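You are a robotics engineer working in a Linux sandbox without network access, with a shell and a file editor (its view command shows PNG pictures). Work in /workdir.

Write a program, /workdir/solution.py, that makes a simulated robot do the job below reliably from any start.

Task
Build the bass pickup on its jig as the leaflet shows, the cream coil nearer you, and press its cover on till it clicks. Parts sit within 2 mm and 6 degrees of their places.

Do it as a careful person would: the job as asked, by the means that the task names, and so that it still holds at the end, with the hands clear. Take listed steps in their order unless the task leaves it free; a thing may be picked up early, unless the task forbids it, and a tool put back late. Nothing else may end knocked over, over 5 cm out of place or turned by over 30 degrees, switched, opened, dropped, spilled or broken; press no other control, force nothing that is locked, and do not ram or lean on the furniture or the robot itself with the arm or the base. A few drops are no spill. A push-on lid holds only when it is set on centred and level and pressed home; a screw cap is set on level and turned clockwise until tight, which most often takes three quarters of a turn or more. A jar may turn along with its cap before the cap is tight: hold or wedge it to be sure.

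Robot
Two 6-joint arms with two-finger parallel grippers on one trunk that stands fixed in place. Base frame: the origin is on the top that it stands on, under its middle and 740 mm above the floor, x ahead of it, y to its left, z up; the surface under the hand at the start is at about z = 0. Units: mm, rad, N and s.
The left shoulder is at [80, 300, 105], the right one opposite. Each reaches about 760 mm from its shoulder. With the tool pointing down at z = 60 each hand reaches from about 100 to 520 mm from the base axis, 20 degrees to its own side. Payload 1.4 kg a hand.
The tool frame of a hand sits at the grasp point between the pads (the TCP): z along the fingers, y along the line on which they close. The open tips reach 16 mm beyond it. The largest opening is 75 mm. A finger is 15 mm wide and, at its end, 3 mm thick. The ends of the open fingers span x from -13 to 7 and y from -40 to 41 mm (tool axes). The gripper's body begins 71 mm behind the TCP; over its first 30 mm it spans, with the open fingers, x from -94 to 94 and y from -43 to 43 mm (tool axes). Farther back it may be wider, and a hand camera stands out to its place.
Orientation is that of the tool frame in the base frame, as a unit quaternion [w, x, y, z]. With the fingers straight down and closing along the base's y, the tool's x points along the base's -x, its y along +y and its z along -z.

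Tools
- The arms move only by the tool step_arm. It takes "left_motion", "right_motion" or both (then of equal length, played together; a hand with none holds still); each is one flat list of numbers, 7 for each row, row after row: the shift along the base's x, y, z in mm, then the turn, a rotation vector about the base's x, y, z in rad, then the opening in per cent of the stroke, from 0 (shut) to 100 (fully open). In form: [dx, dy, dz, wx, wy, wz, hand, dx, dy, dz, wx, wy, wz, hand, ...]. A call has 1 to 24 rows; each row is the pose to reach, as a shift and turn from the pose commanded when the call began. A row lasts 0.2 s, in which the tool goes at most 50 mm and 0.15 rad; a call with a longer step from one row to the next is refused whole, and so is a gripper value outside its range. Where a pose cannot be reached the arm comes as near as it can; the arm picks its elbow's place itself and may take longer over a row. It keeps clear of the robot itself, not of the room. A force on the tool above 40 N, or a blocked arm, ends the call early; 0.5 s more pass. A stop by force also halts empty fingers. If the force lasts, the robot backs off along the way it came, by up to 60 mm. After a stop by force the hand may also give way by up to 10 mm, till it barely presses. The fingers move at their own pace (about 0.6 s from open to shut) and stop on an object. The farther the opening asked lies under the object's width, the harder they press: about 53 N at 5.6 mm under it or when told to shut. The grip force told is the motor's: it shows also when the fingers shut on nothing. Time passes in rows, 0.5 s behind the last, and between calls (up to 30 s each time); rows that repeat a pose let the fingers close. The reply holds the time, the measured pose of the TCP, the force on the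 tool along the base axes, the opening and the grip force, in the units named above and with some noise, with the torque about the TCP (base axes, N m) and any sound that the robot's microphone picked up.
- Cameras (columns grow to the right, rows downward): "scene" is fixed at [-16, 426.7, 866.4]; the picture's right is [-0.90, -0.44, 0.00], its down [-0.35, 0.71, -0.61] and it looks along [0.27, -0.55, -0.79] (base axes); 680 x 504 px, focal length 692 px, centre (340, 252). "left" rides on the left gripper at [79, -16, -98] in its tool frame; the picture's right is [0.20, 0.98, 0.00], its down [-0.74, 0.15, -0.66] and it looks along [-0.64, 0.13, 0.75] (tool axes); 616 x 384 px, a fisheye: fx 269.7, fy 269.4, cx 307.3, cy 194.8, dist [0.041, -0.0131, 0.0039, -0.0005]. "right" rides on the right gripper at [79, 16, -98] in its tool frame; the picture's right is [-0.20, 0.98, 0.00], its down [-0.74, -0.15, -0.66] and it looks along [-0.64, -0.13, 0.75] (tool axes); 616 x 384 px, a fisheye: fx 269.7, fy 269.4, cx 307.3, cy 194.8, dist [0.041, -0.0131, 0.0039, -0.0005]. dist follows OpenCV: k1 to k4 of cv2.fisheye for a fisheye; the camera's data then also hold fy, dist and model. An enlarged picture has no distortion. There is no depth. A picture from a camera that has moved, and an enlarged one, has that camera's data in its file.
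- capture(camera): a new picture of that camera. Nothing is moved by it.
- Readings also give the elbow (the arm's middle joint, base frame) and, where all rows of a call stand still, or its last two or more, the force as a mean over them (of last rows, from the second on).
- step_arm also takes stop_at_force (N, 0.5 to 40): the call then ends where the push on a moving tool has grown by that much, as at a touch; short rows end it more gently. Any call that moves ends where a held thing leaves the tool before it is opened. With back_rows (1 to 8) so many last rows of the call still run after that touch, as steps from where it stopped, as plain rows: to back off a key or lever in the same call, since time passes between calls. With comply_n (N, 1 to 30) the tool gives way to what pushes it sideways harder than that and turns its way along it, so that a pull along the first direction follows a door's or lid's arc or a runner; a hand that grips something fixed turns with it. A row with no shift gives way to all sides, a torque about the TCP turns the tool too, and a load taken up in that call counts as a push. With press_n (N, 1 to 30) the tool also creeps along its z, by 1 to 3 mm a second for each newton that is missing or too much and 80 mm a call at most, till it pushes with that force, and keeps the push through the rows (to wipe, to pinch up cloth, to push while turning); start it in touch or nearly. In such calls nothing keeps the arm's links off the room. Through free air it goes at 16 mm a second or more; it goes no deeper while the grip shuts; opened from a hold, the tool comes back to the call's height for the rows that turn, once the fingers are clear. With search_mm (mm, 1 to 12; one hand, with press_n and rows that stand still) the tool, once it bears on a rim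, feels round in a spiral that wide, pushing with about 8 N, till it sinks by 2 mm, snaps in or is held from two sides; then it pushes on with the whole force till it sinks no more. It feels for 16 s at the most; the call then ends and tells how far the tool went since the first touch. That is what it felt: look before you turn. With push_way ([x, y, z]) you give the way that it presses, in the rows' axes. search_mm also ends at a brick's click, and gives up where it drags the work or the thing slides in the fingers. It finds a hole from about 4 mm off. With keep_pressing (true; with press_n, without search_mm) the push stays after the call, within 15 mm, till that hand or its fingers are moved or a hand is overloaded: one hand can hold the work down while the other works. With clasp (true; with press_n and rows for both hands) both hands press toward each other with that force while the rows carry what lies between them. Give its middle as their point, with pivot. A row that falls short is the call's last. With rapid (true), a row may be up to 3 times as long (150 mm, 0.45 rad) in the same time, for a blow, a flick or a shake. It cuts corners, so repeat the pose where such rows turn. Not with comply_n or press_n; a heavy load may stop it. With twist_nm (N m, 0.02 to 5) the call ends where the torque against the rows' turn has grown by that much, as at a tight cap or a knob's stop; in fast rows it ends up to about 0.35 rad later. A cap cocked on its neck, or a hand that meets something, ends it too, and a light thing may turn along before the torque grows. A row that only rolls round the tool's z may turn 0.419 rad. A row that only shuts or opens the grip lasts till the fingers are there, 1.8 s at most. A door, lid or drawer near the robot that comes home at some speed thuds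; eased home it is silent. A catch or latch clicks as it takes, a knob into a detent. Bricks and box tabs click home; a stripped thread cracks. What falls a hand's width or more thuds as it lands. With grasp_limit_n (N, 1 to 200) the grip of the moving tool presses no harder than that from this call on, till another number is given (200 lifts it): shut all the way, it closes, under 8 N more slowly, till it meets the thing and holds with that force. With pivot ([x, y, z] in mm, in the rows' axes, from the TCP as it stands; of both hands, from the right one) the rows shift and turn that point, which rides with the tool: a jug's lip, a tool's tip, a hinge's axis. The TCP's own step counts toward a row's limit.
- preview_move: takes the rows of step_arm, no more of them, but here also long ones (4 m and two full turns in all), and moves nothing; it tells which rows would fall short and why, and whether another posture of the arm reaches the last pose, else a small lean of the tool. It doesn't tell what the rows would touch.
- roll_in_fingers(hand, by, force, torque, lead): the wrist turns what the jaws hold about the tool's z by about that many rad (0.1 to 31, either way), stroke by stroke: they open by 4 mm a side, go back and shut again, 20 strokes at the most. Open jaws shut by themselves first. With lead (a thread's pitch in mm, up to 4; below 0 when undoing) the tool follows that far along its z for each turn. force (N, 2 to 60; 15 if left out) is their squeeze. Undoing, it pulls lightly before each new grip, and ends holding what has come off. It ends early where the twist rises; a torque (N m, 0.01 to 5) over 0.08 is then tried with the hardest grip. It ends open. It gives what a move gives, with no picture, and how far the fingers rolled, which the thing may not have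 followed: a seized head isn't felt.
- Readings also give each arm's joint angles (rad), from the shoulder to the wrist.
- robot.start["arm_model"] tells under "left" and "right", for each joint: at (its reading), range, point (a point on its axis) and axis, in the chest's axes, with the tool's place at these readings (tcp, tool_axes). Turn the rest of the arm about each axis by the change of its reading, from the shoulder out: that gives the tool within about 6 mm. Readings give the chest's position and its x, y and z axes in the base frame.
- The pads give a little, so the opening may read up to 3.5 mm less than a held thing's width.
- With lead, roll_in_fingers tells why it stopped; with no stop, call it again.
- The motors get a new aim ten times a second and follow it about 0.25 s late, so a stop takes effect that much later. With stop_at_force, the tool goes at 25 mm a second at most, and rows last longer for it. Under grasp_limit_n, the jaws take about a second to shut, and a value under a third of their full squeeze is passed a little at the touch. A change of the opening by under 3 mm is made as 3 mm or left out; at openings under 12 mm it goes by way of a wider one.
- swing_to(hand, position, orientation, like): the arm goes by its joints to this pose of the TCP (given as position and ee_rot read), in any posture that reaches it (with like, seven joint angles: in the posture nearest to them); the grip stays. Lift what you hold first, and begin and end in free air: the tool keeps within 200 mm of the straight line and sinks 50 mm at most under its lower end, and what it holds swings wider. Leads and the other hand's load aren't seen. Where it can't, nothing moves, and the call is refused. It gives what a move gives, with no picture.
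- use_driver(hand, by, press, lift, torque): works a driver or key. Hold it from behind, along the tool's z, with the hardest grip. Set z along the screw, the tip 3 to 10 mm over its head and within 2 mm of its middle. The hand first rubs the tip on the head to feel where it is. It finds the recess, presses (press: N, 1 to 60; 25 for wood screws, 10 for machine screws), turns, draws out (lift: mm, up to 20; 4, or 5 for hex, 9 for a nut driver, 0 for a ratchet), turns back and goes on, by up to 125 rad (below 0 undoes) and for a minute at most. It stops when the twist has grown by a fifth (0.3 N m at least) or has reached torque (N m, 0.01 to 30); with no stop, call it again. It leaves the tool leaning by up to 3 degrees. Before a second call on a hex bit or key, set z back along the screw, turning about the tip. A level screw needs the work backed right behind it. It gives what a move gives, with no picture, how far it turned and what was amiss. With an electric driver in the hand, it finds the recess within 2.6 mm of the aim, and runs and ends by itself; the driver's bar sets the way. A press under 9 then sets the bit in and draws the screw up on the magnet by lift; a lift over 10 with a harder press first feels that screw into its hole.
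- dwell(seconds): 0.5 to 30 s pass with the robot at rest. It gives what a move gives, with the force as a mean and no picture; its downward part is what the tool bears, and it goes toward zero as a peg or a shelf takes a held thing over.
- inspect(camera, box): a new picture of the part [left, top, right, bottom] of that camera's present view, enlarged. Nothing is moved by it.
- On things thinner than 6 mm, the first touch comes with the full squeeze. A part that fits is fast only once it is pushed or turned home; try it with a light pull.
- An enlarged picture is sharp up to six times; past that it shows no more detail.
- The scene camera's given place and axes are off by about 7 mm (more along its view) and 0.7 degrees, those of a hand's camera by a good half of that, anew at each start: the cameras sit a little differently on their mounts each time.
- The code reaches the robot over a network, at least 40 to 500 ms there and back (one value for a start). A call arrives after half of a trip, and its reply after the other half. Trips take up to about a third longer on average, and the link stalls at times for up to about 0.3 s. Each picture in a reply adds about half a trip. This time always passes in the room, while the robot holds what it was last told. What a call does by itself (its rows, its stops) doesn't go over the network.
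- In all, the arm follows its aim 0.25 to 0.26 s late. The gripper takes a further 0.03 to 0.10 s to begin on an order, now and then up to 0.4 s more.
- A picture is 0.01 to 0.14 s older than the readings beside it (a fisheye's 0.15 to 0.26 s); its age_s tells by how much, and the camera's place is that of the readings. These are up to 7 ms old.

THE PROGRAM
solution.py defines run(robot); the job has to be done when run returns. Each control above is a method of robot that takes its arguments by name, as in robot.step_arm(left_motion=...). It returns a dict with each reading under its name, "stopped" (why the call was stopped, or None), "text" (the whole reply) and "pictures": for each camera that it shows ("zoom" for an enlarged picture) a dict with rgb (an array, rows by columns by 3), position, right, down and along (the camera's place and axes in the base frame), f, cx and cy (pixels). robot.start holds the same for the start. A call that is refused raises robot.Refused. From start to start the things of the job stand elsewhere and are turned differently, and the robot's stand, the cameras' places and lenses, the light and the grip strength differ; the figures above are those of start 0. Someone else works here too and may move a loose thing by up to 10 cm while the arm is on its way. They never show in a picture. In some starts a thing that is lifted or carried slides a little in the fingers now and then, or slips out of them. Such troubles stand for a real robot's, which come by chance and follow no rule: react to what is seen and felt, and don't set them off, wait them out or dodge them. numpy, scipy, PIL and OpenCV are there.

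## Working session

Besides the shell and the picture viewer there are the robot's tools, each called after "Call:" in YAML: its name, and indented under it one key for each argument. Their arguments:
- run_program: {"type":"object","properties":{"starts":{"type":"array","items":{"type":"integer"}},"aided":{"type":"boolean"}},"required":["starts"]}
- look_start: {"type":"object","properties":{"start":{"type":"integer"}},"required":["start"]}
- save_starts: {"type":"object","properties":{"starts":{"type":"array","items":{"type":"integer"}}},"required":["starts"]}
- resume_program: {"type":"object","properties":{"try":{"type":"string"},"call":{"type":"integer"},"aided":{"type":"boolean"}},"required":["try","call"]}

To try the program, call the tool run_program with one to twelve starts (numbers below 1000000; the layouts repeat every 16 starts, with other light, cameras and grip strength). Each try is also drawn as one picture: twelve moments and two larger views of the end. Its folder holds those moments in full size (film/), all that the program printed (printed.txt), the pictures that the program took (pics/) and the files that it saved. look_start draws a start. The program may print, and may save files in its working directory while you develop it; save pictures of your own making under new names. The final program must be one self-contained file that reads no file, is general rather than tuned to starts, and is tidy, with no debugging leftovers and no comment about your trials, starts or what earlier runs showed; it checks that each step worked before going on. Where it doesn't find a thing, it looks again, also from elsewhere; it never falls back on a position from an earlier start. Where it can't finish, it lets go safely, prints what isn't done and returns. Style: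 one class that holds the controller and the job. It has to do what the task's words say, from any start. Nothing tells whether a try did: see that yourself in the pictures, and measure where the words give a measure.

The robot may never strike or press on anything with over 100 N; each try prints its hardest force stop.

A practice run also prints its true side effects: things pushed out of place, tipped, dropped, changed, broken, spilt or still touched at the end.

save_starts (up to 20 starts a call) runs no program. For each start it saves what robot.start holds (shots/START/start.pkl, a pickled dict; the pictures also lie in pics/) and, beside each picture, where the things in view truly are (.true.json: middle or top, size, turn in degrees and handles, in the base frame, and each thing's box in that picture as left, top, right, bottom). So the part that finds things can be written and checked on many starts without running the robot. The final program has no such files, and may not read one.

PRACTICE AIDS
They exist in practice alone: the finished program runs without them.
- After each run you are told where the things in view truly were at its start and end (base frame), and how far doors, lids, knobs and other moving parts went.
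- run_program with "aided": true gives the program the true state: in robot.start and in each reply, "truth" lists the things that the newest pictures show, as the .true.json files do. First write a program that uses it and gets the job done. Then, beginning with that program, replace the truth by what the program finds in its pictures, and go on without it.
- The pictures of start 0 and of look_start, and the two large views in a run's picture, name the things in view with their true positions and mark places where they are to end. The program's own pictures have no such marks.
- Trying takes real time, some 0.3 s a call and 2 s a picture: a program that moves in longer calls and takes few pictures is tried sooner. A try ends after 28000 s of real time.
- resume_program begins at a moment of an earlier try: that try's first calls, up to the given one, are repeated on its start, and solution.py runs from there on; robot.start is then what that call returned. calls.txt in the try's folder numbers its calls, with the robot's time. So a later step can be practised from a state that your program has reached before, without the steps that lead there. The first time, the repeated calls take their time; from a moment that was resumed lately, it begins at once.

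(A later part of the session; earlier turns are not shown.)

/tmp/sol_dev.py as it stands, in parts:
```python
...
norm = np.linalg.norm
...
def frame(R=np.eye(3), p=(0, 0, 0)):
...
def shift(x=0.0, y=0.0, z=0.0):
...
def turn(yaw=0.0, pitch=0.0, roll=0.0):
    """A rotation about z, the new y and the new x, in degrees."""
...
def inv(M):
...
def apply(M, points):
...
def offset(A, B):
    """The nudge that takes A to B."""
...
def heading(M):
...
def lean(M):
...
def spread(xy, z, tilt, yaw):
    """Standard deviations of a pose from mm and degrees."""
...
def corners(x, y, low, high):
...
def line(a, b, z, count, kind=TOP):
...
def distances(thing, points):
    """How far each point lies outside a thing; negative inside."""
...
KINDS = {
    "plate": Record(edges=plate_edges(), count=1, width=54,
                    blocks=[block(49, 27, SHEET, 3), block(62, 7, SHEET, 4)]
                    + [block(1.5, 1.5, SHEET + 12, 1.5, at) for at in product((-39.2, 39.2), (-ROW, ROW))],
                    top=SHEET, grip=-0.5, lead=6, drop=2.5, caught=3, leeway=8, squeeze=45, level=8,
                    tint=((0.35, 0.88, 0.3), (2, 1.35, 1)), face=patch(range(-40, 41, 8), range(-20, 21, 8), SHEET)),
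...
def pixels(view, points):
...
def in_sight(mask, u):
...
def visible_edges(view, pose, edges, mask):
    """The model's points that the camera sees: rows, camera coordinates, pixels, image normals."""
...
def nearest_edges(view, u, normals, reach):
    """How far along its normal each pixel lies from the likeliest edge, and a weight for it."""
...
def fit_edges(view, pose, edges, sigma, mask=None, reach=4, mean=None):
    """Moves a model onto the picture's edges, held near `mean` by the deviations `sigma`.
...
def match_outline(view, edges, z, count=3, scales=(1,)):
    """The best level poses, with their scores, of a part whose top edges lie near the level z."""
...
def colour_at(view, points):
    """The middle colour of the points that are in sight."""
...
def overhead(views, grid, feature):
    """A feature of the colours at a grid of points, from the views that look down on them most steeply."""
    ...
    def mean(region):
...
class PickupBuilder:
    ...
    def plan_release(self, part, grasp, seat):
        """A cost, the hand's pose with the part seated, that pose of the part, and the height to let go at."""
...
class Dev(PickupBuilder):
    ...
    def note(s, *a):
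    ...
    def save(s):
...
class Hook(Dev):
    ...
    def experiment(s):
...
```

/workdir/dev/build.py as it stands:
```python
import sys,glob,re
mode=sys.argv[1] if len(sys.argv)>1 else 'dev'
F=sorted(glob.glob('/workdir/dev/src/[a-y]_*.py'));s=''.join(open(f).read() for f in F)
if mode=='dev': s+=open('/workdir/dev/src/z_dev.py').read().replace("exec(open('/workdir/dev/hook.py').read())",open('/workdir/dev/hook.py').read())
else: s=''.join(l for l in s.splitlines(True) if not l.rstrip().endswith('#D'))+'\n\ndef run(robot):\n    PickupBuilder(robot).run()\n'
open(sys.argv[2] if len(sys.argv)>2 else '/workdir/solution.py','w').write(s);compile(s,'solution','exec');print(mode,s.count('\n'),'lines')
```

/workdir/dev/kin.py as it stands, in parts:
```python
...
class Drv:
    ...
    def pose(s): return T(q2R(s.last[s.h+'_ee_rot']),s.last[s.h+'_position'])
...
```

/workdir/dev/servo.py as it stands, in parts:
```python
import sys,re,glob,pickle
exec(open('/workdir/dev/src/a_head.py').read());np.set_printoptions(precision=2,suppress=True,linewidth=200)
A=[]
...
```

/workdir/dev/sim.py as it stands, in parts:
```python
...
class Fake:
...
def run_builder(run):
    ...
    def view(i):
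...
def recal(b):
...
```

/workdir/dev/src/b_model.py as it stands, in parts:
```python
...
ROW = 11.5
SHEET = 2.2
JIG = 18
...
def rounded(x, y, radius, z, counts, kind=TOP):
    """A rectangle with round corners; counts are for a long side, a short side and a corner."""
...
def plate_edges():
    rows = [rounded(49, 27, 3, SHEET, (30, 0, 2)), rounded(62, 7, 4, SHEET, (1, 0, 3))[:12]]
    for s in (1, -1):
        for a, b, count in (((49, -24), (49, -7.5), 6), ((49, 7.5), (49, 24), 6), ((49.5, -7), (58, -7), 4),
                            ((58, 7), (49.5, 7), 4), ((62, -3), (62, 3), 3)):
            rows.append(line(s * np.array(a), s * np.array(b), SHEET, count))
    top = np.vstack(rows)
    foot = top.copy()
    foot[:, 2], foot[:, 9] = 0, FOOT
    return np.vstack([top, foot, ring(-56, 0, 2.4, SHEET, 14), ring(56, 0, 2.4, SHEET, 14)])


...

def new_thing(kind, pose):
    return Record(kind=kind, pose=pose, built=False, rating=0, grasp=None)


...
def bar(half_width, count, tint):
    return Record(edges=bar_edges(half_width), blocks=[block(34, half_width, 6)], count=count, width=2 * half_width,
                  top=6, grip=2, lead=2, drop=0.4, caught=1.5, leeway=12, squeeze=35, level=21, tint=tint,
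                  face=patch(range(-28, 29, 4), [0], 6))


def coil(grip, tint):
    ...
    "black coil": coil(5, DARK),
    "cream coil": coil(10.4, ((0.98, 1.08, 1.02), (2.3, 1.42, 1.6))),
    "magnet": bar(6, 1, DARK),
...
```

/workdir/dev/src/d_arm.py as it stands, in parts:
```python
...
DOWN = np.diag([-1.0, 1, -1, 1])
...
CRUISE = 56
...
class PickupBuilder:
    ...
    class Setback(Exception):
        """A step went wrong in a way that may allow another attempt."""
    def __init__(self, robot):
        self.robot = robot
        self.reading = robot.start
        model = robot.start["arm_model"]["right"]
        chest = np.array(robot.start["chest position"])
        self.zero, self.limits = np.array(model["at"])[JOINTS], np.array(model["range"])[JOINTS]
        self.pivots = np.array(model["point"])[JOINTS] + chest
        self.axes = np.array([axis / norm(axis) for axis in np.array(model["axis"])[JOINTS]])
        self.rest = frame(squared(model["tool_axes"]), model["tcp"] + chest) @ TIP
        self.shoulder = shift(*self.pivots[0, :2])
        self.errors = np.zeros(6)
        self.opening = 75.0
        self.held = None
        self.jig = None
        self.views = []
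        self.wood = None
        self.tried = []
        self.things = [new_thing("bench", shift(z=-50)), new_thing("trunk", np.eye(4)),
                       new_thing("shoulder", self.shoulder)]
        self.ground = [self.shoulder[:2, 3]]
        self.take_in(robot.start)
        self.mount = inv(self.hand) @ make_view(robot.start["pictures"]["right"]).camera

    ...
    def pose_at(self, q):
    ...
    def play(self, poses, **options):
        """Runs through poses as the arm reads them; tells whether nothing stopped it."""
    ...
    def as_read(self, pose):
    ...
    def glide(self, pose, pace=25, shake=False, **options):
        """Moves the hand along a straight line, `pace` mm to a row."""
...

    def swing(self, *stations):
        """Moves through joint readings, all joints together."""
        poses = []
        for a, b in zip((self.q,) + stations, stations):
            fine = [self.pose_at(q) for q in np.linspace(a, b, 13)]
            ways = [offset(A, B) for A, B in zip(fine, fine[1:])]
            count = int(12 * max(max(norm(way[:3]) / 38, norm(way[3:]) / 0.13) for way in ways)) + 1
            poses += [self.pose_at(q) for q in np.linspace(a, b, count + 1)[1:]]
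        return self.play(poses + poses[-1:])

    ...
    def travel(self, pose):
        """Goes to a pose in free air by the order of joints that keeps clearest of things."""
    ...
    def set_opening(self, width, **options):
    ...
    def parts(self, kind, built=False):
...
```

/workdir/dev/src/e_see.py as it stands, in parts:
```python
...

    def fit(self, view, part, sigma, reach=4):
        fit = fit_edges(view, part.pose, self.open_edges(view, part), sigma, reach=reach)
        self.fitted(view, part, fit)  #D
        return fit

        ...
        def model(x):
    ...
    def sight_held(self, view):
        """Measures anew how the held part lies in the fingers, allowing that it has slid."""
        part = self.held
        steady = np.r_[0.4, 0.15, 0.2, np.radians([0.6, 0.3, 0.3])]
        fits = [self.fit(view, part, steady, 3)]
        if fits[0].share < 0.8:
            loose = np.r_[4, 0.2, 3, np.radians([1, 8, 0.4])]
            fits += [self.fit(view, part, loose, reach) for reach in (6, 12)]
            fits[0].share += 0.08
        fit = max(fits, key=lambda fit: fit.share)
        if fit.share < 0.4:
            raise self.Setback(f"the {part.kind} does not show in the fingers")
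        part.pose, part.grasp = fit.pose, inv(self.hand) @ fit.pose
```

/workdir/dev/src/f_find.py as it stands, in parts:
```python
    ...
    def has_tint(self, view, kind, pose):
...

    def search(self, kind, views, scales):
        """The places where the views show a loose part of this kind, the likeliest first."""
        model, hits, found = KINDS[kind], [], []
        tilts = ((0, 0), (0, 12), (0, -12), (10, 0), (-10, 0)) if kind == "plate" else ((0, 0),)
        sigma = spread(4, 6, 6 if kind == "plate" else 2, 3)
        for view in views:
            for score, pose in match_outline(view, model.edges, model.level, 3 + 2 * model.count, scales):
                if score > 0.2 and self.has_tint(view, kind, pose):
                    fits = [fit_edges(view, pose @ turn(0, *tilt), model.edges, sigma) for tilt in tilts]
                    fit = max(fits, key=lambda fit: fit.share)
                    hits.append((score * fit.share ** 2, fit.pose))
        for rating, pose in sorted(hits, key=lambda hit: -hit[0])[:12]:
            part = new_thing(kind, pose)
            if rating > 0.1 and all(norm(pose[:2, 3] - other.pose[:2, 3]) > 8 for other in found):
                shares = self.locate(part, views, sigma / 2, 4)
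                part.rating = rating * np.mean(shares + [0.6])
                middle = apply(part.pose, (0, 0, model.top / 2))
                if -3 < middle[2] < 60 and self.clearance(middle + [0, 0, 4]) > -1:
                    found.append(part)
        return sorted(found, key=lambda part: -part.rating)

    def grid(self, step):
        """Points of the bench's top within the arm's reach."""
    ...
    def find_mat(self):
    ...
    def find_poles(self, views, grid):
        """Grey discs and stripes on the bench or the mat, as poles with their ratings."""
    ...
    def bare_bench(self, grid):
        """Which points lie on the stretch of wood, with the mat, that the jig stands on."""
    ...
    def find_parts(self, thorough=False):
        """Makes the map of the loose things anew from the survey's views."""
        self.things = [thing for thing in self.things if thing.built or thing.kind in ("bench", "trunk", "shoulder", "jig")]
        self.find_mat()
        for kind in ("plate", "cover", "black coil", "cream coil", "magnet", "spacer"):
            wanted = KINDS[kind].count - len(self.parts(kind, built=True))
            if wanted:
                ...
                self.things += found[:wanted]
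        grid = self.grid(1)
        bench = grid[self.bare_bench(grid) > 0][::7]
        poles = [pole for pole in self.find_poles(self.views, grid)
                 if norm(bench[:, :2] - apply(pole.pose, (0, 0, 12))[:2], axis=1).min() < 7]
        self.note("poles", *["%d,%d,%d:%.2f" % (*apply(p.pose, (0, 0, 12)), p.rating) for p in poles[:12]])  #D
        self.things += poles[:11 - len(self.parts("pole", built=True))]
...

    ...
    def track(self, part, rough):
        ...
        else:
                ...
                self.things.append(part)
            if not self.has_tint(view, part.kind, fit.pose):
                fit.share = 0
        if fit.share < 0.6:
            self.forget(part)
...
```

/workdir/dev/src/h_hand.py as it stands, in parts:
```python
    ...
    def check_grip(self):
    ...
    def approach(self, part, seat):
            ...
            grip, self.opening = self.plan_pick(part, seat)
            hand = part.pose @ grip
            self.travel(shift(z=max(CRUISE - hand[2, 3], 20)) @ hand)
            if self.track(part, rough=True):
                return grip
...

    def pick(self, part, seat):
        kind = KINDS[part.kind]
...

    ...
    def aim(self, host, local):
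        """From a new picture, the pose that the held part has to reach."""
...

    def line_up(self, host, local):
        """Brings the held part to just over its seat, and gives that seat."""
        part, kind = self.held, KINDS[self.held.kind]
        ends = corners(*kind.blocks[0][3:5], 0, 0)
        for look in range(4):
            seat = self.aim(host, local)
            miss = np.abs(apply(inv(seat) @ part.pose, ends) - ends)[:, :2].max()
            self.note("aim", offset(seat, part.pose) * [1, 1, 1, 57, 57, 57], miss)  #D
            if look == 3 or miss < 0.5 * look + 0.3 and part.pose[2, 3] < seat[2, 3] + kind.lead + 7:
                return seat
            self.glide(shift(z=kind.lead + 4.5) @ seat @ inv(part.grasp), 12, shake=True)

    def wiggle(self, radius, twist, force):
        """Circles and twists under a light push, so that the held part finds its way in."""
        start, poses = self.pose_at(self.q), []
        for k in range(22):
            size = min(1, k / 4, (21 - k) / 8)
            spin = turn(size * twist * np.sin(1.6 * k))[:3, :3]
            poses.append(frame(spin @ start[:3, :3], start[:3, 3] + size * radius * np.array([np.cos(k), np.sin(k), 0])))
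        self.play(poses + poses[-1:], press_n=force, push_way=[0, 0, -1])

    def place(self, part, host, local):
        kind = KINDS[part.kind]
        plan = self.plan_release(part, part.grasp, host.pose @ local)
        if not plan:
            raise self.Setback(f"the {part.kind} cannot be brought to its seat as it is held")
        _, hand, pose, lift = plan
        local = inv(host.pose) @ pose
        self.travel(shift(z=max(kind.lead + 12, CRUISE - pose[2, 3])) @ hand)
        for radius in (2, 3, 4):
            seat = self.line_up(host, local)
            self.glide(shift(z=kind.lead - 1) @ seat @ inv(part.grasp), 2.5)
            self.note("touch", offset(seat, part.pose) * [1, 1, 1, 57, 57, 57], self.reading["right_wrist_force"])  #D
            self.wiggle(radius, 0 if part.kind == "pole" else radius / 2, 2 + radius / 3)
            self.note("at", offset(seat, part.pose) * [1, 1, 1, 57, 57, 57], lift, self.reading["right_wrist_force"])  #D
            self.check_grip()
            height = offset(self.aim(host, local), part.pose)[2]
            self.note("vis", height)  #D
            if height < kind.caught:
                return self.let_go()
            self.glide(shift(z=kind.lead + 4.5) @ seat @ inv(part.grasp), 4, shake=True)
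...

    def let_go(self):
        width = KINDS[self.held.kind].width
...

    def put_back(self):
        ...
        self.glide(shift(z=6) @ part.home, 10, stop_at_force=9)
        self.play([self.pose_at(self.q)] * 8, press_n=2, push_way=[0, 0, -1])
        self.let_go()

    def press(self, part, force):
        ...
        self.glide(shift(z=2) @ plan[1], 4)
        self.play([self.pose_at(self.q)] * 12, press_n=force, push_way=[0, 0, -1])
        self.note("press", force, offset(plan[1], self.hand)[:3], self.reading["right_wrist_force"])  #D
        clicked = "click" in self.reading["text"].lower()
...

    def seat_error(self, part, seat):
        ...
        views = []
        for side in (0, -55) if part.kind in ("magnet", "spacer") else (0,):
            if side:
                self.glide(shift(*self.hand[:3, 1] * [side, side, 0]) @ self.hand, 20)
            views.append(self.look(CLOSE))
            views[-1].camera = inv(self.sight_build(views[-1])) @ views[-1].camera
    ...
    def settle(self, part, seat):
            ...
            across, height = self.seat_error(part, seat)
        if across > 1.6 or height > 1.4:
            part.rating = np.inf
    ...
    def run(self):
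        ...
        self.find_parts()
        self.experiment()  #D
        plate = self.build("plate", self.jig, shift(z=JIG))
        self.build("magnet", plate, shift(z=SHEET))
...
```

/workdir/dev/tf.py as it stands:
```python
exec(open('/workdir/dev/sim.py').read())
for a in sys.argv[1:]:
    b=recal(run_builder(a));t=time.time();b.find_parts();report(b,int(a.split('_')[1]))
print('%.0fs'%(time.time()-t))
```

View /workdir/v/s.png

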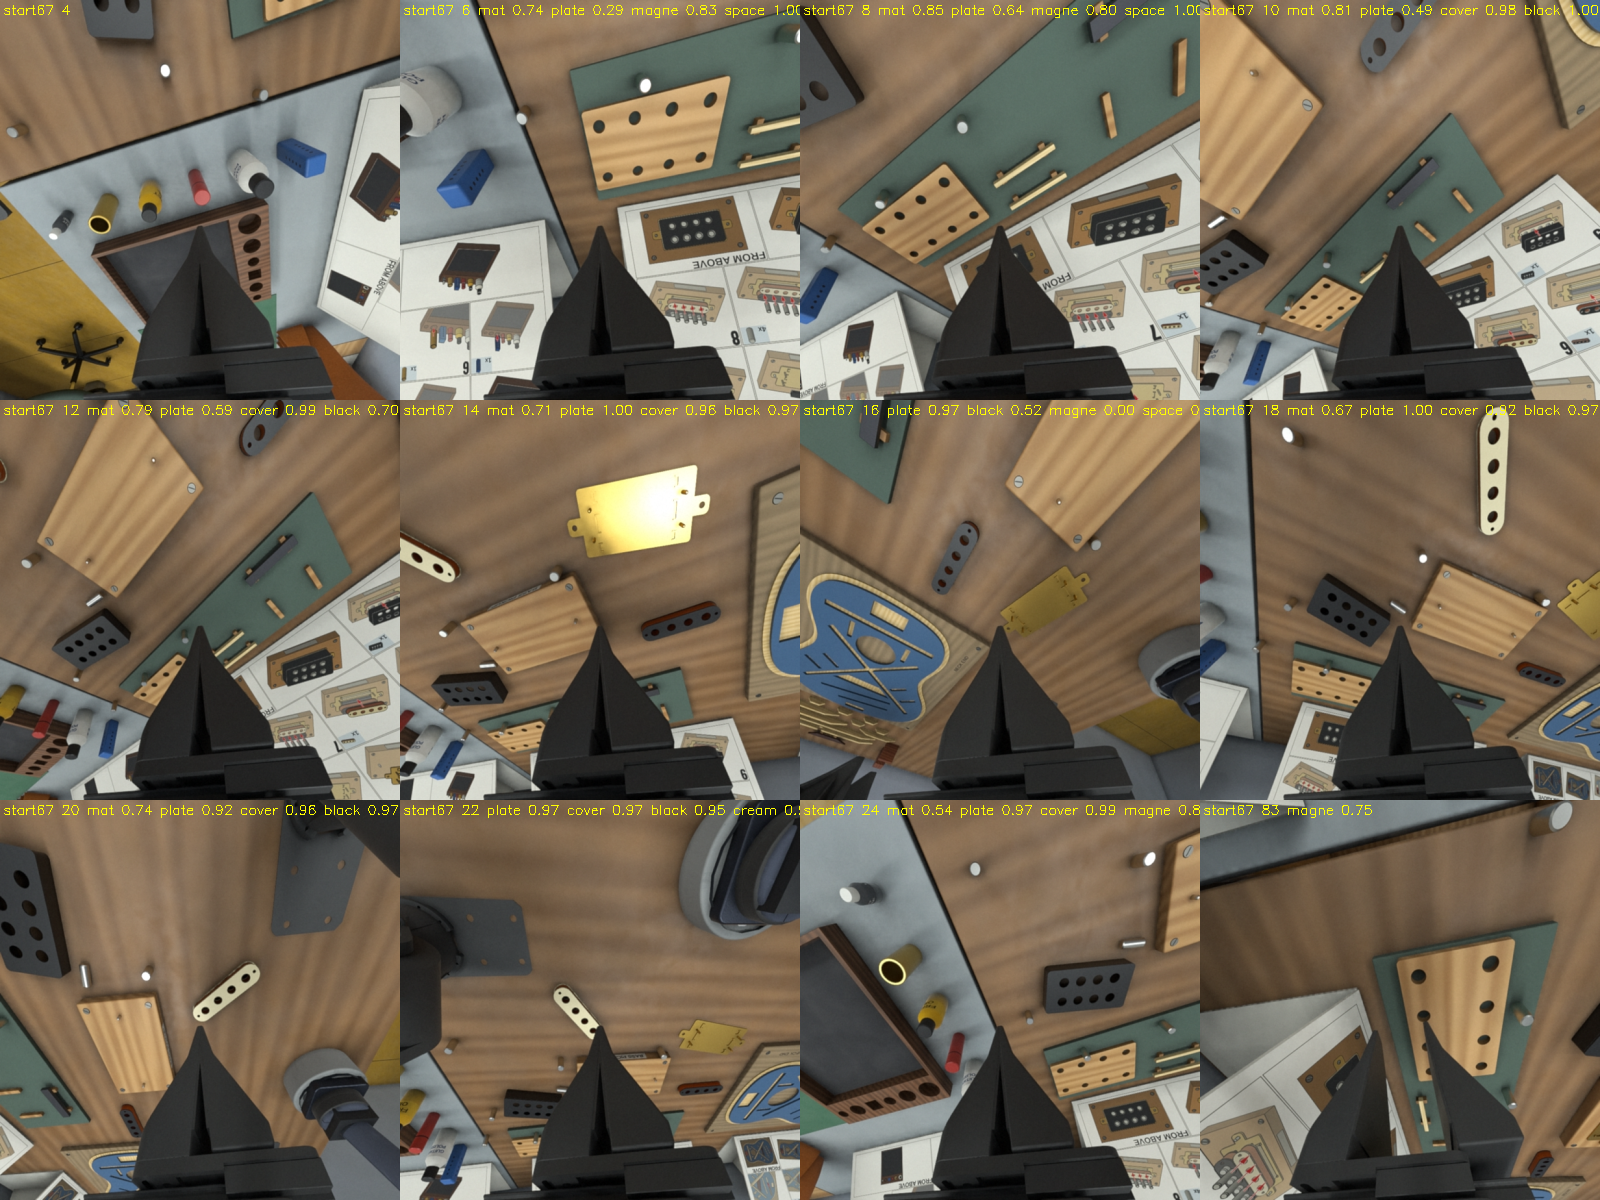

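```bash
cd /workdir; cat > /tmp/a.py <<'E'
exec(open('/workdir/dev/sim.py').read())
import collections
S=collections.defaultdict(list);T=collections.defaultdict(list)
for s in (65,67,70,72,74,77):
    b=run_builder('015_%d'%s);L=b.L;b.errors,b.mount=L['errors'],L['mount'];jig=L['jig']
    V=[b.view(i) for i in range(17)];b.wood=np.nanmedian([colour_at(v,apply(jig,KINDS['jig'].face)) for v in V],axis=0)
    for i,r in enumerate(L['rec']):
        if i<20 or not r['fits']: continue
        kinds=[f[0] for f in r['fits']]
        if r['held'] is None and 'build' not in kinds and len(r['fits'])==1 and r['fits'][0][0]!='pole':
            f=r['fits'][0];v=b.view(i);c=colour_at(v,apply(f[3],KINDS[f[0]].face))/b.wood
            T[f[0],r['f']>480].append([f[4],c.mean(),c[1]/c[0],c[2]/c[1]])
        if r['held'] is None and 'build' in kinds and 'plate' in kinds and not any(t[2] for t in r['things']):
            v=b.view(i);j=fit_edges(v,jig,KINDS['jig'].edges,spread(2,2,.3,.4),reach=6);P=max([f for f in r['fits'] if f[0]=='plate'],key=lambda f:f[4])[3]
            E=KINDS['plate'].edges;p=fit_edges(v,j.pose@inv(jig)@shift(*P[:2,3],18)@turn(heading(P)),E,spread(1,.01,.01,1),reach=4)
            m,X,u,n=visible_edges(v,p.pose,E,v.mask);g,w=nearest_edges(v,u,n,1.5)
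            mm=((pixels(v,apply(p.pose,m[:,:3]+.1*m[:,6:9]))-u)*n).sum(1)/.1;d=g/mm;ok=(w>.3)&(np.abs(mm)>1.5)
            grp={'long':(np.abs(m[:,7])>.99)&(np.abs(m[:,1])>26),'short':(np.abs(m[:,6])>.99)&(np.abs(np.abs(m[:,0])-49)<.1),'earside':(np.abs(m[:,7])>.99)&(np.abs(np.abs(m[:,1])-7)<.1),'earend':np.abs(m[:,0])>61.9}
            print(s,'%.2f %.2f jigdz %.2f'%(j.share,p.share,j.pose[2,3]),*['%s%s %.2f'%(k,'TF'[t],np.median(d[ok&q&(m[:,9]==t)])) for k,q in grp.items() for t in(0,1) if (ok&q&(m[:,9]==t)).sum()>1])
for k,v in sorted(T.items()): v=np.array(v);print(k,len(v),'share',np.sort(v[:,0])[:4],'min',np.nanmin(v[:,1:],0),'max',np.nanmax(v[:,1:],0))
E
python3 /tmp/a.py
```

```text
65 0.96 0.88 jigdz 1.25 longT 0.12 shortT -0.01 earsideT 0.04 earendT 0.32
67 0.96 0.90 jigdz 0.92 longT 0.13 shortT 0.07 shortF -0.09 earsideT -0.04 earendT 0.48
70 0.94 0.92 jigdz 0.30 longT 0.10 shortT 0.04 shortF -0.06 earsideT -0.06 earendT 0.09 earendF 0.06
72 0.94 0.97 jigdz 0.19 longT 0.10 shortT 0.04 shortF -0.07 earsideT -0.03 earendT 0.09 earendF 0.03
74 1.00 0.86 jigdz 1.27 longT 0.14 shortT -0.00 earsideT 0.04 earendT 0.37
77 0.98 0.93 jigdz 0.17 longT 0.11 shortT 0.01 shortF -0.04 earsideT -0.03 earendT 0.09 earendF 0.06
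('black coil', False) 33 share [0.86 0.86 0.87 0.88] min [0.24 1.2  1.4 ] max [0.42 1.31 1.49]
('black coil', True) 32 share [0.86 0.88 0.9  0.93] min [0.16 1.25 1.38] max [0.46 1.35 1.55]
('magnet', False) 23 share [0.83 0.88 0.91 0.92] min [0.31 1.24 1.46] max [0.58 1.34 1.6 ]
('magnet', True) 24 share [0.67 0.78 0.82 0.83] min [0.27 1.23 1.25] max [0.49 1.45 1.59]
('plate', False) 6 share [0.96 0.97 0.98 0.98] min [0.56 1.   0.63] max [0.96 1.05 0.71]
('plate', True) 6 share [0.86 0.99 0.99 1.  ] min [0.4  0.93 0.56] max [0.67 1.04 0.7 ]
('spacer', False) 18 share [0.93 0.96 0.96 0.96] min [0.85 1.1  1.  ] max [1.38 1.17 1.09]
('spacer', True) 18 share [0.84 0.89 0.91 0.92] min [0.75 1.09 0.98] max [1.21 1.15 1.07]
```

```bash
cd /workdir; cat > /tmp/a.py <<'E'
exec(open('/workdir/dev/sim.py').read())
out=[]
for s,n in ((65,74),(70,82),(72,81)):
    b=run_builder('015_%d'%s);L=b.L;b.errors,b.mount=L['errors'],L['mount']
    i=max(k for k,r in enumerate(L['rec']) if r['n']<=n);r=L['rec'][i];v=b.view(i);f=max([f for f in r['fits'] if f[0]=='plate'],key=lambda f:f[4]);v.camera=f[1]
    g=np.stack(np.meshgrid(np.arange(-28,28,1/9),np.arange(-48,48,1/9),[4.1]),-1)[:,:,0][...,[1,0,2]]
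    u=pixels(v,apply(f[3],g)).astype(np.float32);im=cv2.remap(v.rgb,u[...,0],u[...,1],cv2.INTER_CUBIC)
    im=np.clip(128+3*(im-cv2.GaussianBlur(im,(0,0),25)),0,255).astype(np.uint8)[...,::-1].copy()
    for x in (-35,-30,-25,25,30,35): cv2.line(im,(0,int((x+48)*9)),(25,int((x+48)*9)),(0,0,255));cv2.putText(im,str(x),(26,int((x+48)*9)+4),0,.4,(0,0,255))
    for y in (-20,-15,-10,-5,0,5,10,15,20): cv2.line(im,(int((y+28)*9),0),(int((y+28)*9),25),(0,0,255))
    out.append(np.vstack([im[:260],im[-260:]]))
cv2.imwrite('/workdir/v/s.png',np.hstack(out))
E
python3 /tmp/a.py
```

```text
(no output)
```

View /workdir/v/s.png

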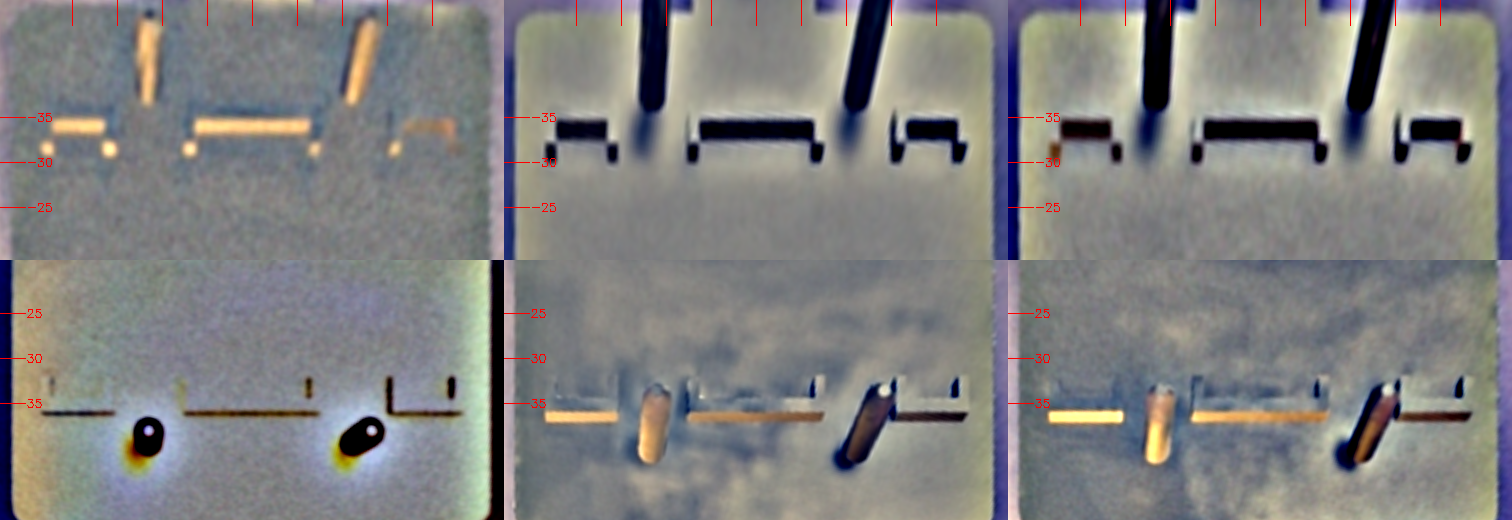

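```bash
cd /workdir; cp -r dev/src dev/src_v15; python3 - <<'E'
import re
def sub(f,a,b,n=1):
    p='dev/src/'+f;s=open(p).read();assert s.count(a)>=1,(f,a);open(p,'w').write(s.replace(a,b) if n==0 else s.replace(a,b,n))
sub('b_model.py','SHEET = 2.2','SHEET = 2.1')
sub('b_model.py','rows = [rounded(49, 27, 3,','rows = [rounded(49, 27.1, 3,')
sub('b_model.py','top=6, grip=2, lead=2, drop=0.4, caught=1.5,','top=6, grip=1.8, lead=2, drop=0.4, caught=0.7,')
sub('b_model.py','coil(10.4,','coil(10,')
sub('b_model.py','def new_thing(kind, pose):','BARS = ("magnet", "spacer")\n\n\ndef new_thing(kind, pose):')
# arm
s=open('dev/src/d_arm.py').read()
s=re.sub(r'    def floor\(self.*?return level\n\n','',s,flags=re.S)
s=s.replace('''    def swing(self, *stations):''','''    def bear_down(self, force, moves=(np.eye(4),) * 8):
        """Pushes down while the hand runs through these moves in its own frame."""
        start = self.hand
        self.play([self.pose_at(self.as_read(start @ move)) for move in moves], press_n=force, push_way=[0, 0, -1])

    def swing(self, *stations):''')
s=s.replace("        self.tried = []\n","        self.tried = []\n        self.wooden = None\n",1)
open('dev/src/d_arm.py','w').write(s)
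# see
s=open('dev/src/e_see.py').read()
a=s.index('        if fits[0].share < 0.8:');b=s.index('        if fit.share < 0.4:')
s=s[:a]+'''        if fits[0].share < 0.92:
            loose = np.r_[4, 0.2, 3, np.radians([1, 8, 0.4])]
            fits += [self.fit(view, part, steady * [3, 1, 1, 1, 1, 1], 3, shift(x)) for x in (-3.2, -1.6, 1.6, 3.2)]
            fits += [self.fit(view, part, loose, reach) for reach in (6, 12)]
        handicaps = (0, 0.06, 0.04, 0.04, 0.06, 0.1, 0.1)
        fit = max(zip(fits, handicaps), key=lambda option: option[0].share - option[1])[0]
'''+s[b:]
s=s.replace('''    def fit(self, view, part, sigma, reach=4):
        fit = fit_edges(view, part.pose, self''','''    def fit(self, view, part, sigma, reach=4, moved=np.eye(4)):
        fit = fit_edges(view, part.pose @ moved, self''')
s=s.replace('''        part.pose, part.grasp = fit.pose, inv(self.hand) @ fit.pose''','''        self.note("held", fit.share, offset(part.pose, fit.pose) * [1, 1, 1, 57, 57, 57])  #D
        part.pose, part.grasp = fit.pose, inv(self.hand) @ fit.pose''')
open('dev/src/e_see.py','w').write(s)
# find
sub('f_find.py','''            for score, pose in match_outline(view, model.edges, model.level, 3 + 2 * model.count, scales):
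                if score > 0.2 and self.has_tint(view, kind, pose):
                    fits = [fit_edges(view, pose @ turn(0, *tilt), model.edges, sigma) for tilt in tilts]
                    fit = max(fits, key=lambda fit: fit.share)
                    hits.append((score * fit.share ** 2, fit.pose))
''','''            peaks = [(score, pose) for score, pose in match_outline(view, model.edges, model.level, 30, scales)
                     if score > 0.2 and self.has_tint(view, kind, pose) and self.off_bench(pose) < model.width / 2 + 5
                     and all(norm(pose[:2, 3] - other.pose[:2, 3]) > 15 for other in self.parts(kind, built=True))]
            for score, pose in peaks[:2 + 2 * model.count]:
                fits = [fit_edges(view, pose @ turn(0, *tilt), model.edges, sigma) for tilt in tilts]
                fit = max(fits, key=lambda fit: fit.share)
                hits.append((score * fit.share ** 2, fit.pose))
''')
sub('f_find.py','''    def search(self, kind''','''    def off_bench(self, pose):
        return norm(self.wooden - pose[:2, 3], axis=1).min()

    def search(self, kind''')
sub('f_find.py','''        self.find_mat()
''','''        grid = self.grid(1)
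        self.wooden = grid[::3, ::3, :2][self.bare_bench(grid)[::3, ::3] > 0]
        self.find_mat()
''')
sub('f_find.py','''        grid = self.grid(1)
        bench = grid[self.bare_bench(grid) > 0][::7]
        poles = [pole for pole in self.find_poles(self.views, grid)
                 if norm(bench[:, :2] - apply(pole.pose, (0, 0, 12))[:2], axis=1).min() < 7]
''','''        poles = [pole for pole in self.find_poles(self.views, grid) if self.off_bench(pole.pose @ shift(z=12)) < 7]
''')
sub('f_find.py','''            if not self.has_tint(view, part.kind, fit.pose):
                fit.share = 0
        if fit.share < 0.6:''','''        self.note("track", fit.share)  #D
        if fit.share < (0.6 if part.kind == "pole" else 0.7):''')
# hand
s=open('dev/src/h_hand.py').read()
s=s.replace('''        hand = part.pose @ grip
        self.glide(shift(z=6) @ hand, 6, stop_at_force=9)
''','''        if kind.top - kind.grip < 5 and part.kind != "plate":
            self.feel_top(part, grip)
        hand = part.pose @ grip
        self.glide(shift(z=6) @ hand, 6, stop_at_force=9)
''')
s=s.replace('''    def pick(self, part, seat):''','''    def feel_top(self, part, grip):
        """Touches a part with the shut fingers, as a picture tells its distance too roughly for a shallow grip."""
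        top = apply(part.pose, (0, 0, KINDS[part.kind].top))
        sight = (self.hand @ self.mount)[:3, 3] - top
        R = (part.pose @ grip)[:3, :3]
        hand = frame(R, top - R @ [np.clip(-60 * R[2, 0], -5.6, 5.6), 0, 0.2])
        opening, self.opening = self.opening, 0
        self.glide(shift(z=4) @ hand, 2.5)
        self.bear_down(2)
        higher = self.hand[2, 3] - hand[2, 3]
        self.note("felt", higher, self.reading["right_wrist_force"])  #D
        self.glide(shift(z=7) @ self.hand, 4)
        self.set_opening(opening)
        if abs(higher) > 4.5:
            raise self.Setback(f"the {part.kind} was not felt where it was seen")
        part.pose = shift(*sight * higher / sight[2]) @ part.pose

    def pick(self, part, seat):''')
a=s.index('    def line_up(');b=s.index('    def let_go(')
s=s[:a]+'''    def line_up(self, host, local):
        """Brings the held part to just over its seat, and gives that seat."""
        part, kind = self.held, KINDS[self.held.kind]
        ends = corners(*kind.blocks[0][3:5], 0, 0)
        for look in range(4):
            seat = self.aim(host, local)
            above = part.pose[2, 3] - seat[2, 3]
            miss = np.abs(apply(shift(z=-above) @ part.pose, ends) - apply(seat, ends)).max()
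            self.note("aim", offset(seat, part.pose) * [1, 1, 1, 57, 57, 57], miss)  #D
            if look == 3 or miss < 0.5 * look + 0.4 and above < kind.lead + 7:
                return seat
            self.glide(shift(z=kind.lead + 4.5) @ seat @ inv(part.grasp), 12, shake=True)

    def stands_at(self, level):
        """Corrects how the held part hangs in the fingers, knowing the level that it stands on."""
        part, kind = self.held, KINDS[self.held.kind]
        sight = (self.hand @ self.mount)[:3, 3] - apply(part.pose, (-kind.blocks[0][3], 0, kind.top))
        self.note("stands", level - part.pose[2, 3])  #D
        part.pose = shift(*sight * (level - part.pose[2, 3]) / sight[2]) @ part.pose
        part.grasp = inv(self.hand) @ part.pose

    def wiggle(self, host, local, radius):
        """Circles and twists the held part under a light push till it drops in; gives its height over the seat."""
        part, kind = self.held, KINDS[self.held.kind]
        seat = self.line_up(host, local)
        self.glide(shift(z=kind.lead + 1) @ seat @ inv(part.grasp), 2.5)
        flat = frame(self.hand[:3, :3].T)
        moves = []
        for k in range(24):
            size = radius * np.clip(min(k - 1, 11 - k / 2) / 4, 0, 1)
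            twist = 0 if part.kind == "pole" else size / 2 * np.sin(1.6 * k)
            moves.append(flat @ shift(size * np.cos(k), size * np.sin(k)) @ turn(twist) @ inv(flat))
        self.bear_down(2 + radius / 3, moves)
        self.note("at", offset(seat, part.pose) * [1, 1, 1, 57, 57, 57], self.reading["right_wrist_force"])  #D
        seat = self.aim(host, local)
        height = part.pose[2, 3] - seat[2, 3]
        if part.kind == "pole" and abs(height - kind.lead) < 4.5:
            self.stands_at(seat[2, 3] + kind.lead)
        return height

    def tip_in(self, host, local, radius):
        """Feeds one end of a held bar into its bracket and lays it down; gives its height over the seat.

        The height is felt against that of the brackets' tops, which the bar is first stood on.
        """
        part = self.held

        def posture(along, across, yaw, tip):
            return shift(along - 34, across) @ turn(yaw, -tip) @ shift(34)

        seat = self.line_up(host, local @ shift(y=3.2 if local[1, 3] * local[0, 0] > 0 else -3.2))
        self.bear_down(3)
        self.stands_at(seat[2, 3] + 2)
        rim, entry = self.hand[2, 3], posture(2.5, 0, 0, 2.5)
        self.glide(shift(z=3) @ self.hand, 4)
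        self.glide(shift(z=5 + rim - self.hand[2, 3]) @ self.aim(host, local) @ entry @ inv(part.grasp), 4, shake=True)
        moves = []
        for k in range(48):
            sway = np.sin(k * np.pi / 3)
            moves.append(posture(np.interp(k, (10, 20, 28, 38, 44), (2.5, -3, -2, -2, 0)),
                                 sway * radius * np.interp(k, (22, 28), (1, 0)),
                                 sway * radius * np.interp(k, (26, 30, 38, 45), (0, 0.75, 0.75, 0)),
                                 np.interp(k, (22, 28), (2.5, 0))))
        self.bear_down(3, [part.grasp @ inv(entry) @ move @ inv(part.grasp) for move in moves])
        return self.hand[2, 3] - rim + 2

    def place(self, part, host, local):
        kind = KINDS[part.kind]
        plan = self.plan_release(part, part.grasp, host.pose @ local)
        if not plan:
            raise self.Setback(f"the {part.kind} cannot be brought to its seat as it is held")
        _, hand, pose, _ = plan
        local = inv(host.pose) @ pose
        self.travel(shift(z=max(kind.lead + 12, CRUISE - pose[2, 3])) @ hand)
        for radius in (2, 2.5, 3.5):
            height = (self.tip_in if part.kind in BARS else self.wiggle)(host, local, radius)
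            self.note("HEIGHT", height, self.reading["right_wrist_force"])  #D
            self.check_grip()
            if height < kind.caught:
                return self.let_go()
            self.glide(shift(z=kind.lead + 4.5 - height) @ self.hand, 4, shake=True)
        raise self.Setback(f"the {part.kind} does not go into its seat")

'''+s[b:]
s=s.replace("        self.play([self.pose_at(self.q)] * 8, press_n=2, push_way=[0, 0, -1])\n","        self.bear_down(2)\n")
s=s.replace("        self.play([self.pose_at(self.q)] * 12, press_n=force, push_way=[0, 0, -1])\n","        self.bear_down(force, [np.eye(4)] * 12)\n")
s=s.replace('''        for side in (0, -55) if part.kind in ("magnet", "spacer") else (0,):
            if side:
                self.glide(shift(*self.hand[:3, 1] * [side, side, 0]) @ self.hand, 20)
''','''        for side in (False, True) if part.kind in BARS else (False,):
            if side:
                self.travel(shift(*seat[:3, 3]) @ turn(heading(self.jig.pose) + 90) @ shift(25, 0, 34) @ DOWN)
''')
s=s.replace("if across > 1.6 or height > 1.4:","if across > 1.6 or height > (1.6 if part.kind in BARS else 2.2):")
s=s.replace("        self.experiment()  #D\n","")
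open('dev/src/h_hand.py','w').write(s)
E
cat > dev/hook.py <<'E'
NAMES={'base plate':'plate','bar magnet':'magnet','maple spacer':'spacer','cream coil':'cream coil','black coil':'black coil','pole piece':'pole','pickup cover':'cover','pickup parts board':'mat'}
class Hook(Dev):
    def build(s,*a):
        try: return super().build(*a)
        finally: s.save()
E
time python3 dev/tf.py 015_65 015_67 015_70 015_72 015_74 015_77
```

```text
65 1 pla 0.55 cov 0.45 bla 0.49 cre 0.51 mag 0.21 spa 0.26 pole [0.49 0.48 0.45] MISS spacer 429,-132 false spacer 346,112,14:0.26 false pole 225,117,12:0.32 false pole 552,-303,4:0.31 false pole 552,-325,4:0.30
67 3 pla 0.53 cov 0.60 bla 0.48 cre 0.56 mag 0.28 spa 0.31 pole [0.56 0.49 0.3 ] MISS magnet 417,2 MISS spacer 475,-115 MISS pole 421,-250 MISS pole 412,-143 false magnet 501,-271,14:0.28 false spacer 519,-185,13:0.31 false pole 537,-204,4:0.30 false pole 579,-300,4:0.30 false pole 538,-156,4:0.28 false pole 538,-224,4:0.28 false pole 537,-183,4:0.26
70 6 pla 0.52 cov 0.57 bla 0.51 cre 0.60 mag 0.20 spa 0.24 pole [0.47 0.45 0.4 ] MISS magnet 374,-14 MISS spacer 429,-132 false magnet 365,-17,19:0.20 false spacer 388,-222,13:0.24 false pole 560,-215,4:0.32 false pole 561,-235,4:0.29 false pole 561,-269,4:0.29
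72 8 pla 0.49 cov 0.46 bla 0.51 cre 0.58 mag 0.23 spa 0.28 pole [0.47 0.45 0.4 ] MISS magnet 374,-14 MISS spacer 429,-132 false magnet 483,-297,6:0.23 false spacer 275,184,14:0.28 false pole 548,-264,4:0.30 false pole 548,-243,4:0.29 false pole 548,-295,4:0.29
74 10 pla 0.36 cov 0.53 bla 0.39 cre 0.38 mag 0.18 spa 0.12 pole [0.51 0.46 0.46] MISS spacer 429,-132 MISS pole 368,-261 MISS pole 391,-70 MISS pole 374,-107 false spacer 582,102,16:0.12 false pole 548,-206,4:0.31 false pole 226,119,12:0.30 false pole 550,-228,4:0.29 false pole 551,-269,4:0.28 false pole 552,-294,4:0.27 false pole 551,-248,4:0.26
77 13 pla 0.43 cov 0.53 bla 0.52 cre 0.16 mag 0.22 spa 0.28 pole [0.51 0.49 0.44] MISS spacer 429,-132 MISS pole 460,-80 MISS pole 366,-250 false spacer 255,194,17:0.28 false pole 550,-273,4:0.30 false pole 550,-248,4:0.29 false pole 551,-225,4:0.29 false pole 550,-294,4:0.29 false pole 550,-326,4:0.28
16s
real	1m51.331s
user	1m54.680s
sys	0m0.848s
```

```bash
cd /workdir; cat > /tmp/a.py <<'E'
exec(open('/workdir/dev/sim.py').read())
out=[]
for s in (65,67,74,77):
    b=recal(run_builder('015_%d'%s));g=b.grid(1);m=b.bare_bench(g)
    im=np.dstack([overhead(b.views,g,lambda r:r[...,k].copy())[0] for k in (2,1,0)]).astype(np.uint8).copy()
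    cv2.drawContours(im,cv2.findContours(m,cv2.RETR_LIST,cv2.CHAIN_APPROX_NONE)[0],-1,(0,0,255),2)
    out.append(cv2.resize(im[::-1],None,fx=.6,fy=.6,interpolation=cv2.INTER_AREA))
cv2.imwrite('/workdir/v/s.png',np.hstack(out))
E
python3 /tmp/a.py
```

```text
(no output)
```

View /workdir/v/s.png

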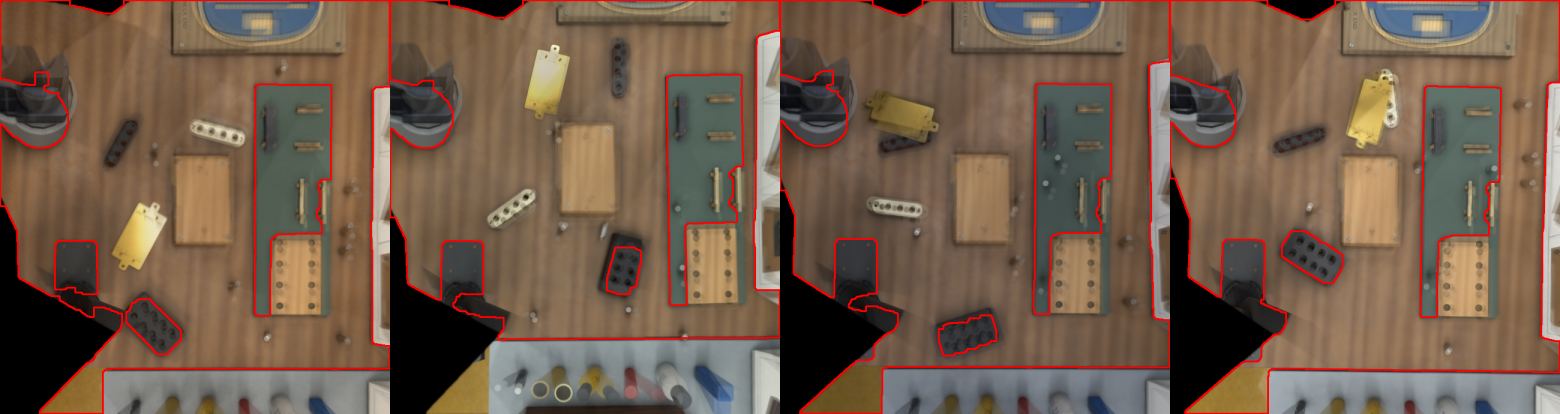

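```bash
cd /workdir; cat > dev/ed.py <<'E'
import re
def rd(f): return open('/workdir/dev/src/'+f).read()
def wr(f,s): open('/workdir/dev/src/'+f,'w').write(s)
def sub(f,a,b):
    s=rd(f);assert s.count(a)==1,(f,s.count(a),a);wr(f,s.replace(a,b))
def meth(f,name,new):
    """replace the method/function `name` by the text `new`"""
    s=rd(f);m=re.search(r'^( *)def %s\(.*?(?=^\1def |^\1# ---|^\1@|^ {0,3}\S|\Z)'%name if 0 else r'^( *)def %s\('%name,s,flags=re.M);assert m,name
    ind=m.group(1);e=re.compile(r'^(?= {0,%d}\S)'%len(ind),flags=re.M).search(s,s.index('\n',m.start())+1)
    end=e.start() if e else len(s);old=s[m.start():end];tail=old[len(old.rstrip('\n')):]
    wr(f,s[:m.start()]+(new.strip('\n')+tail if new.strip() else '')+s[end:])
E
python3 - <<'E'
exec(open('/workdir/dev/ed.py').read())
meth('f_find.py','off_bench','''
    def inland(self, point):
        """How far inside the bench's borders a point lies."""
        corner, depth = self.borders
        column, row = np.clip(np.rint(point[:2] - corner), 0, np.array(depth.shape[::-1]) - 1).astype(int)
        return depth[row, column]
''')
meth('f_find.py','bare_bench','''
    def find_borders(self, grid):
        """Outlines the stretch of wood that the jig stands on, with the mat."""
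        balance = np.float32([1, 0.77, 0.53] / self.wood)
        colour = overhead(self.views, grid, lambda rgb: 1 - (rgb * balance).min(2) / ((rgb * balance).max(2) + 1e-4))[0]
        wood = cv2.morphologyEx(np.uint8(cv2.medianBlur(colour, 5) > 0.17), cv2.MORPH_OPEN, np.ones((7, 7)))
        for mat in self.parts("mat"):
            wood[distances(mat, grid + [0, 0, 1]) < 3] = 1
        outlines = cv2.findContours(wood, cv2.RETR_EXTERNAL, cv2.CHAIN_APPROX_SIMPLE)[0]
        bench = cv2.fillPoly(np.zeros_like(wood), [max(outlines, key=cv2.contourArea)], 1)
        bench = cv2.morphologyEx(bench, cv2.MORPH_CLOSE, np.ones((17, 17)))
        inside, outside = (cv2.distanceTransform(region, cv2.DIST_L2, 3) for region in (bench, 1 - bench))
        self.borders = grid[0, 0, :2], inside - outside
''')
sub('f_find.py','self.off_bench(pose) < model.width / 2 + 5','self.inland(pose[:3, 3]) > -model.width / 2')
sub('f_find.py','''        self.wooden = grid[::3, ::3, :2][self.bare_bench(grid)[::3, ::3] > 0]
        self.find_mat()
''','''        self.find_mat()
        self.find_borders(grid)
''')
sub('f_find.py',''' if self.off_bench(pole.pose @ shift(z=12)) < 7]''','''
                 if self.inland(apply(pole.pose, (0, 0, 12))) > (7 if lean(pole.pose) > 45 else -7)]''')
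sub('d_arm.py','self.wooden = None','self.borders = None')
E
time python3 dev/tf.py 015_65 015_67 015_70 015_72 015_74 015_77
```

```text
65 1 pla 0.55 cov 0.45 bla 0.49 cre 0.51 mag 0.45 spa 0.59 pole [0.45 0.21 0.18] false pole 225,117,12:0.32
67 3 pla 0.53 cov 0.60 bla 0.48 cre 0.56 mag 0.28 spa 0.62 pole [0.47 0.39 0.3 ] MISS magnet 417,2 false magnet 501,-271,14:0.28 false pole 579,-300,4:0.30 false pole 490,-97,20:0.19 false pole 492,-135,20:0.18
70 6 pla 0.52 cov 0.57 bla 0.51 cre 0.60 mag 0.54 spa 0.61 pole [0.47 0.45 0.4 ] false pole 323,199,12:0.24 false pole 110,-386,12:0.23 false pole 238,124,12:0.20
72 8 pla 0.49 cov 0.46 bla 0.51 cre 0.58 mag 0.55 spa 0.68 pole [0.47 0.45 0.4 ] false pole 140,-417,12:0.27 false pole 551,199,12:0.22 false pole 473,-115,20:0.21
74 10 pla 0.36 cov 0.53 bla 0.39 cre 0.38 mag 0.48 spa 0.57 pole [0.46 0.46 0.42] false pole 226,119,12:0.30 false pole 104,-381,12:0.17 false pole 77,-435,12:0.16
77 13 pla 0.43 cov 0.53 bla 0.52 cre 0.16 mag 0.52 spa 0.63 pole [0.44 0.44 0.39] false pole 224,117,12:0.27 false pole 533,-65,4:0.22 false pole 529,-106,4:0.18
18s
real	2m0.692s
user	2m4.148s
sys	0m1.092s
```

```bash
cd /workdir; cat > /tmp/a.py <<'E'
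exec(open('/workdir/dev/sim.py').read())
b=recal(run_builder('015_67'));b.find_mat();b.find_borders(b.grid(1))
P=shift(408.2,0.1,14)@turn(-89);E=KINDS['magnet'].edges;out=[]
for v in b.views:
    vis=in_sight(v.mask,pixels(v,apply(P,E[:,:3]))).mean()
    if vis>.3:
        m=[(i,s,p) for i,(s,p) in enumerate(match_outline(v,E,21,60)) if norm(p[:2,3]-P[:2,3])<25]
        f=fit_edges(v,P,E,spread(4,6,2,3));print(v.n,'direct %.2f'%f.share,f.pose[:3,3])
        for i,s,p in m[:2]:
            f=fit_edges(v,p,E,spread(4,6,2,3));print('   ',i,'%.2f'%s,p[:3,3],int(heading(p)),b.has_tint(v,'magnet',p),'%.2f'%f.share,f.pose[:3,3])
        u=pixels(v,P[:3,3]).astype(int);im=cv2.getRectSubPix(v.rgb,(130,130),tuple(map(float,u)));out.append(cv2.resize(im[...,::-1],None,fx=2,fy=2,interpolation=cv2.INTER_CUBIC))
cv2.imwrite('/workdir/v/s.png',np.hstack(out))
E
python3 /tmp/a.py
```

```text
8 direct 0.72 [408.31   0.7   11.84]
10 direct 0.93 [408.58  -0.22  13.44]
    15 0.41 [392.09   5.    15.  ] 90 True 0.52 [391.5    5.08  13.27]
    21 0.40 [391.09 -15.    15.  ] 90 True 0.59 [389.87 -14.35  16.87]
12 direct 0.97 [407.64  -0.44  16.08]
    18 0.42 [390.47 -17.51  15.  ] 90 True 0.56 [389.85 -15.73  13.76]
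    29 0.39 [390.47  14.49  15.  ] 90 True 0.45 [389.59  14.11  16.11]
16 direct 0.71 [408.67  -0.73  14.37]
18 direct 0.95 [407.85  -0.6   10.55]
    39 0.32 [403.47  -4.34  15.  ] 90 True 0.94 [404.16  -4.47  14.45]
20 direct 0.99 [409.14   1.56  13.83]
    2 0.47 [395.25  -2.39  15.  ] 90 True 0.70 [393.84  -1.17  16.79]
    34 0.33 [396.25 -20.39  15.  ] 90 True 0.70 [395.44 -20.64  15.67][ WARN:0@6.909] global loadsave.cpp:1063 imwrite_ Unsupported depth image for selected encoder is fallbacked to CV_8U.
```

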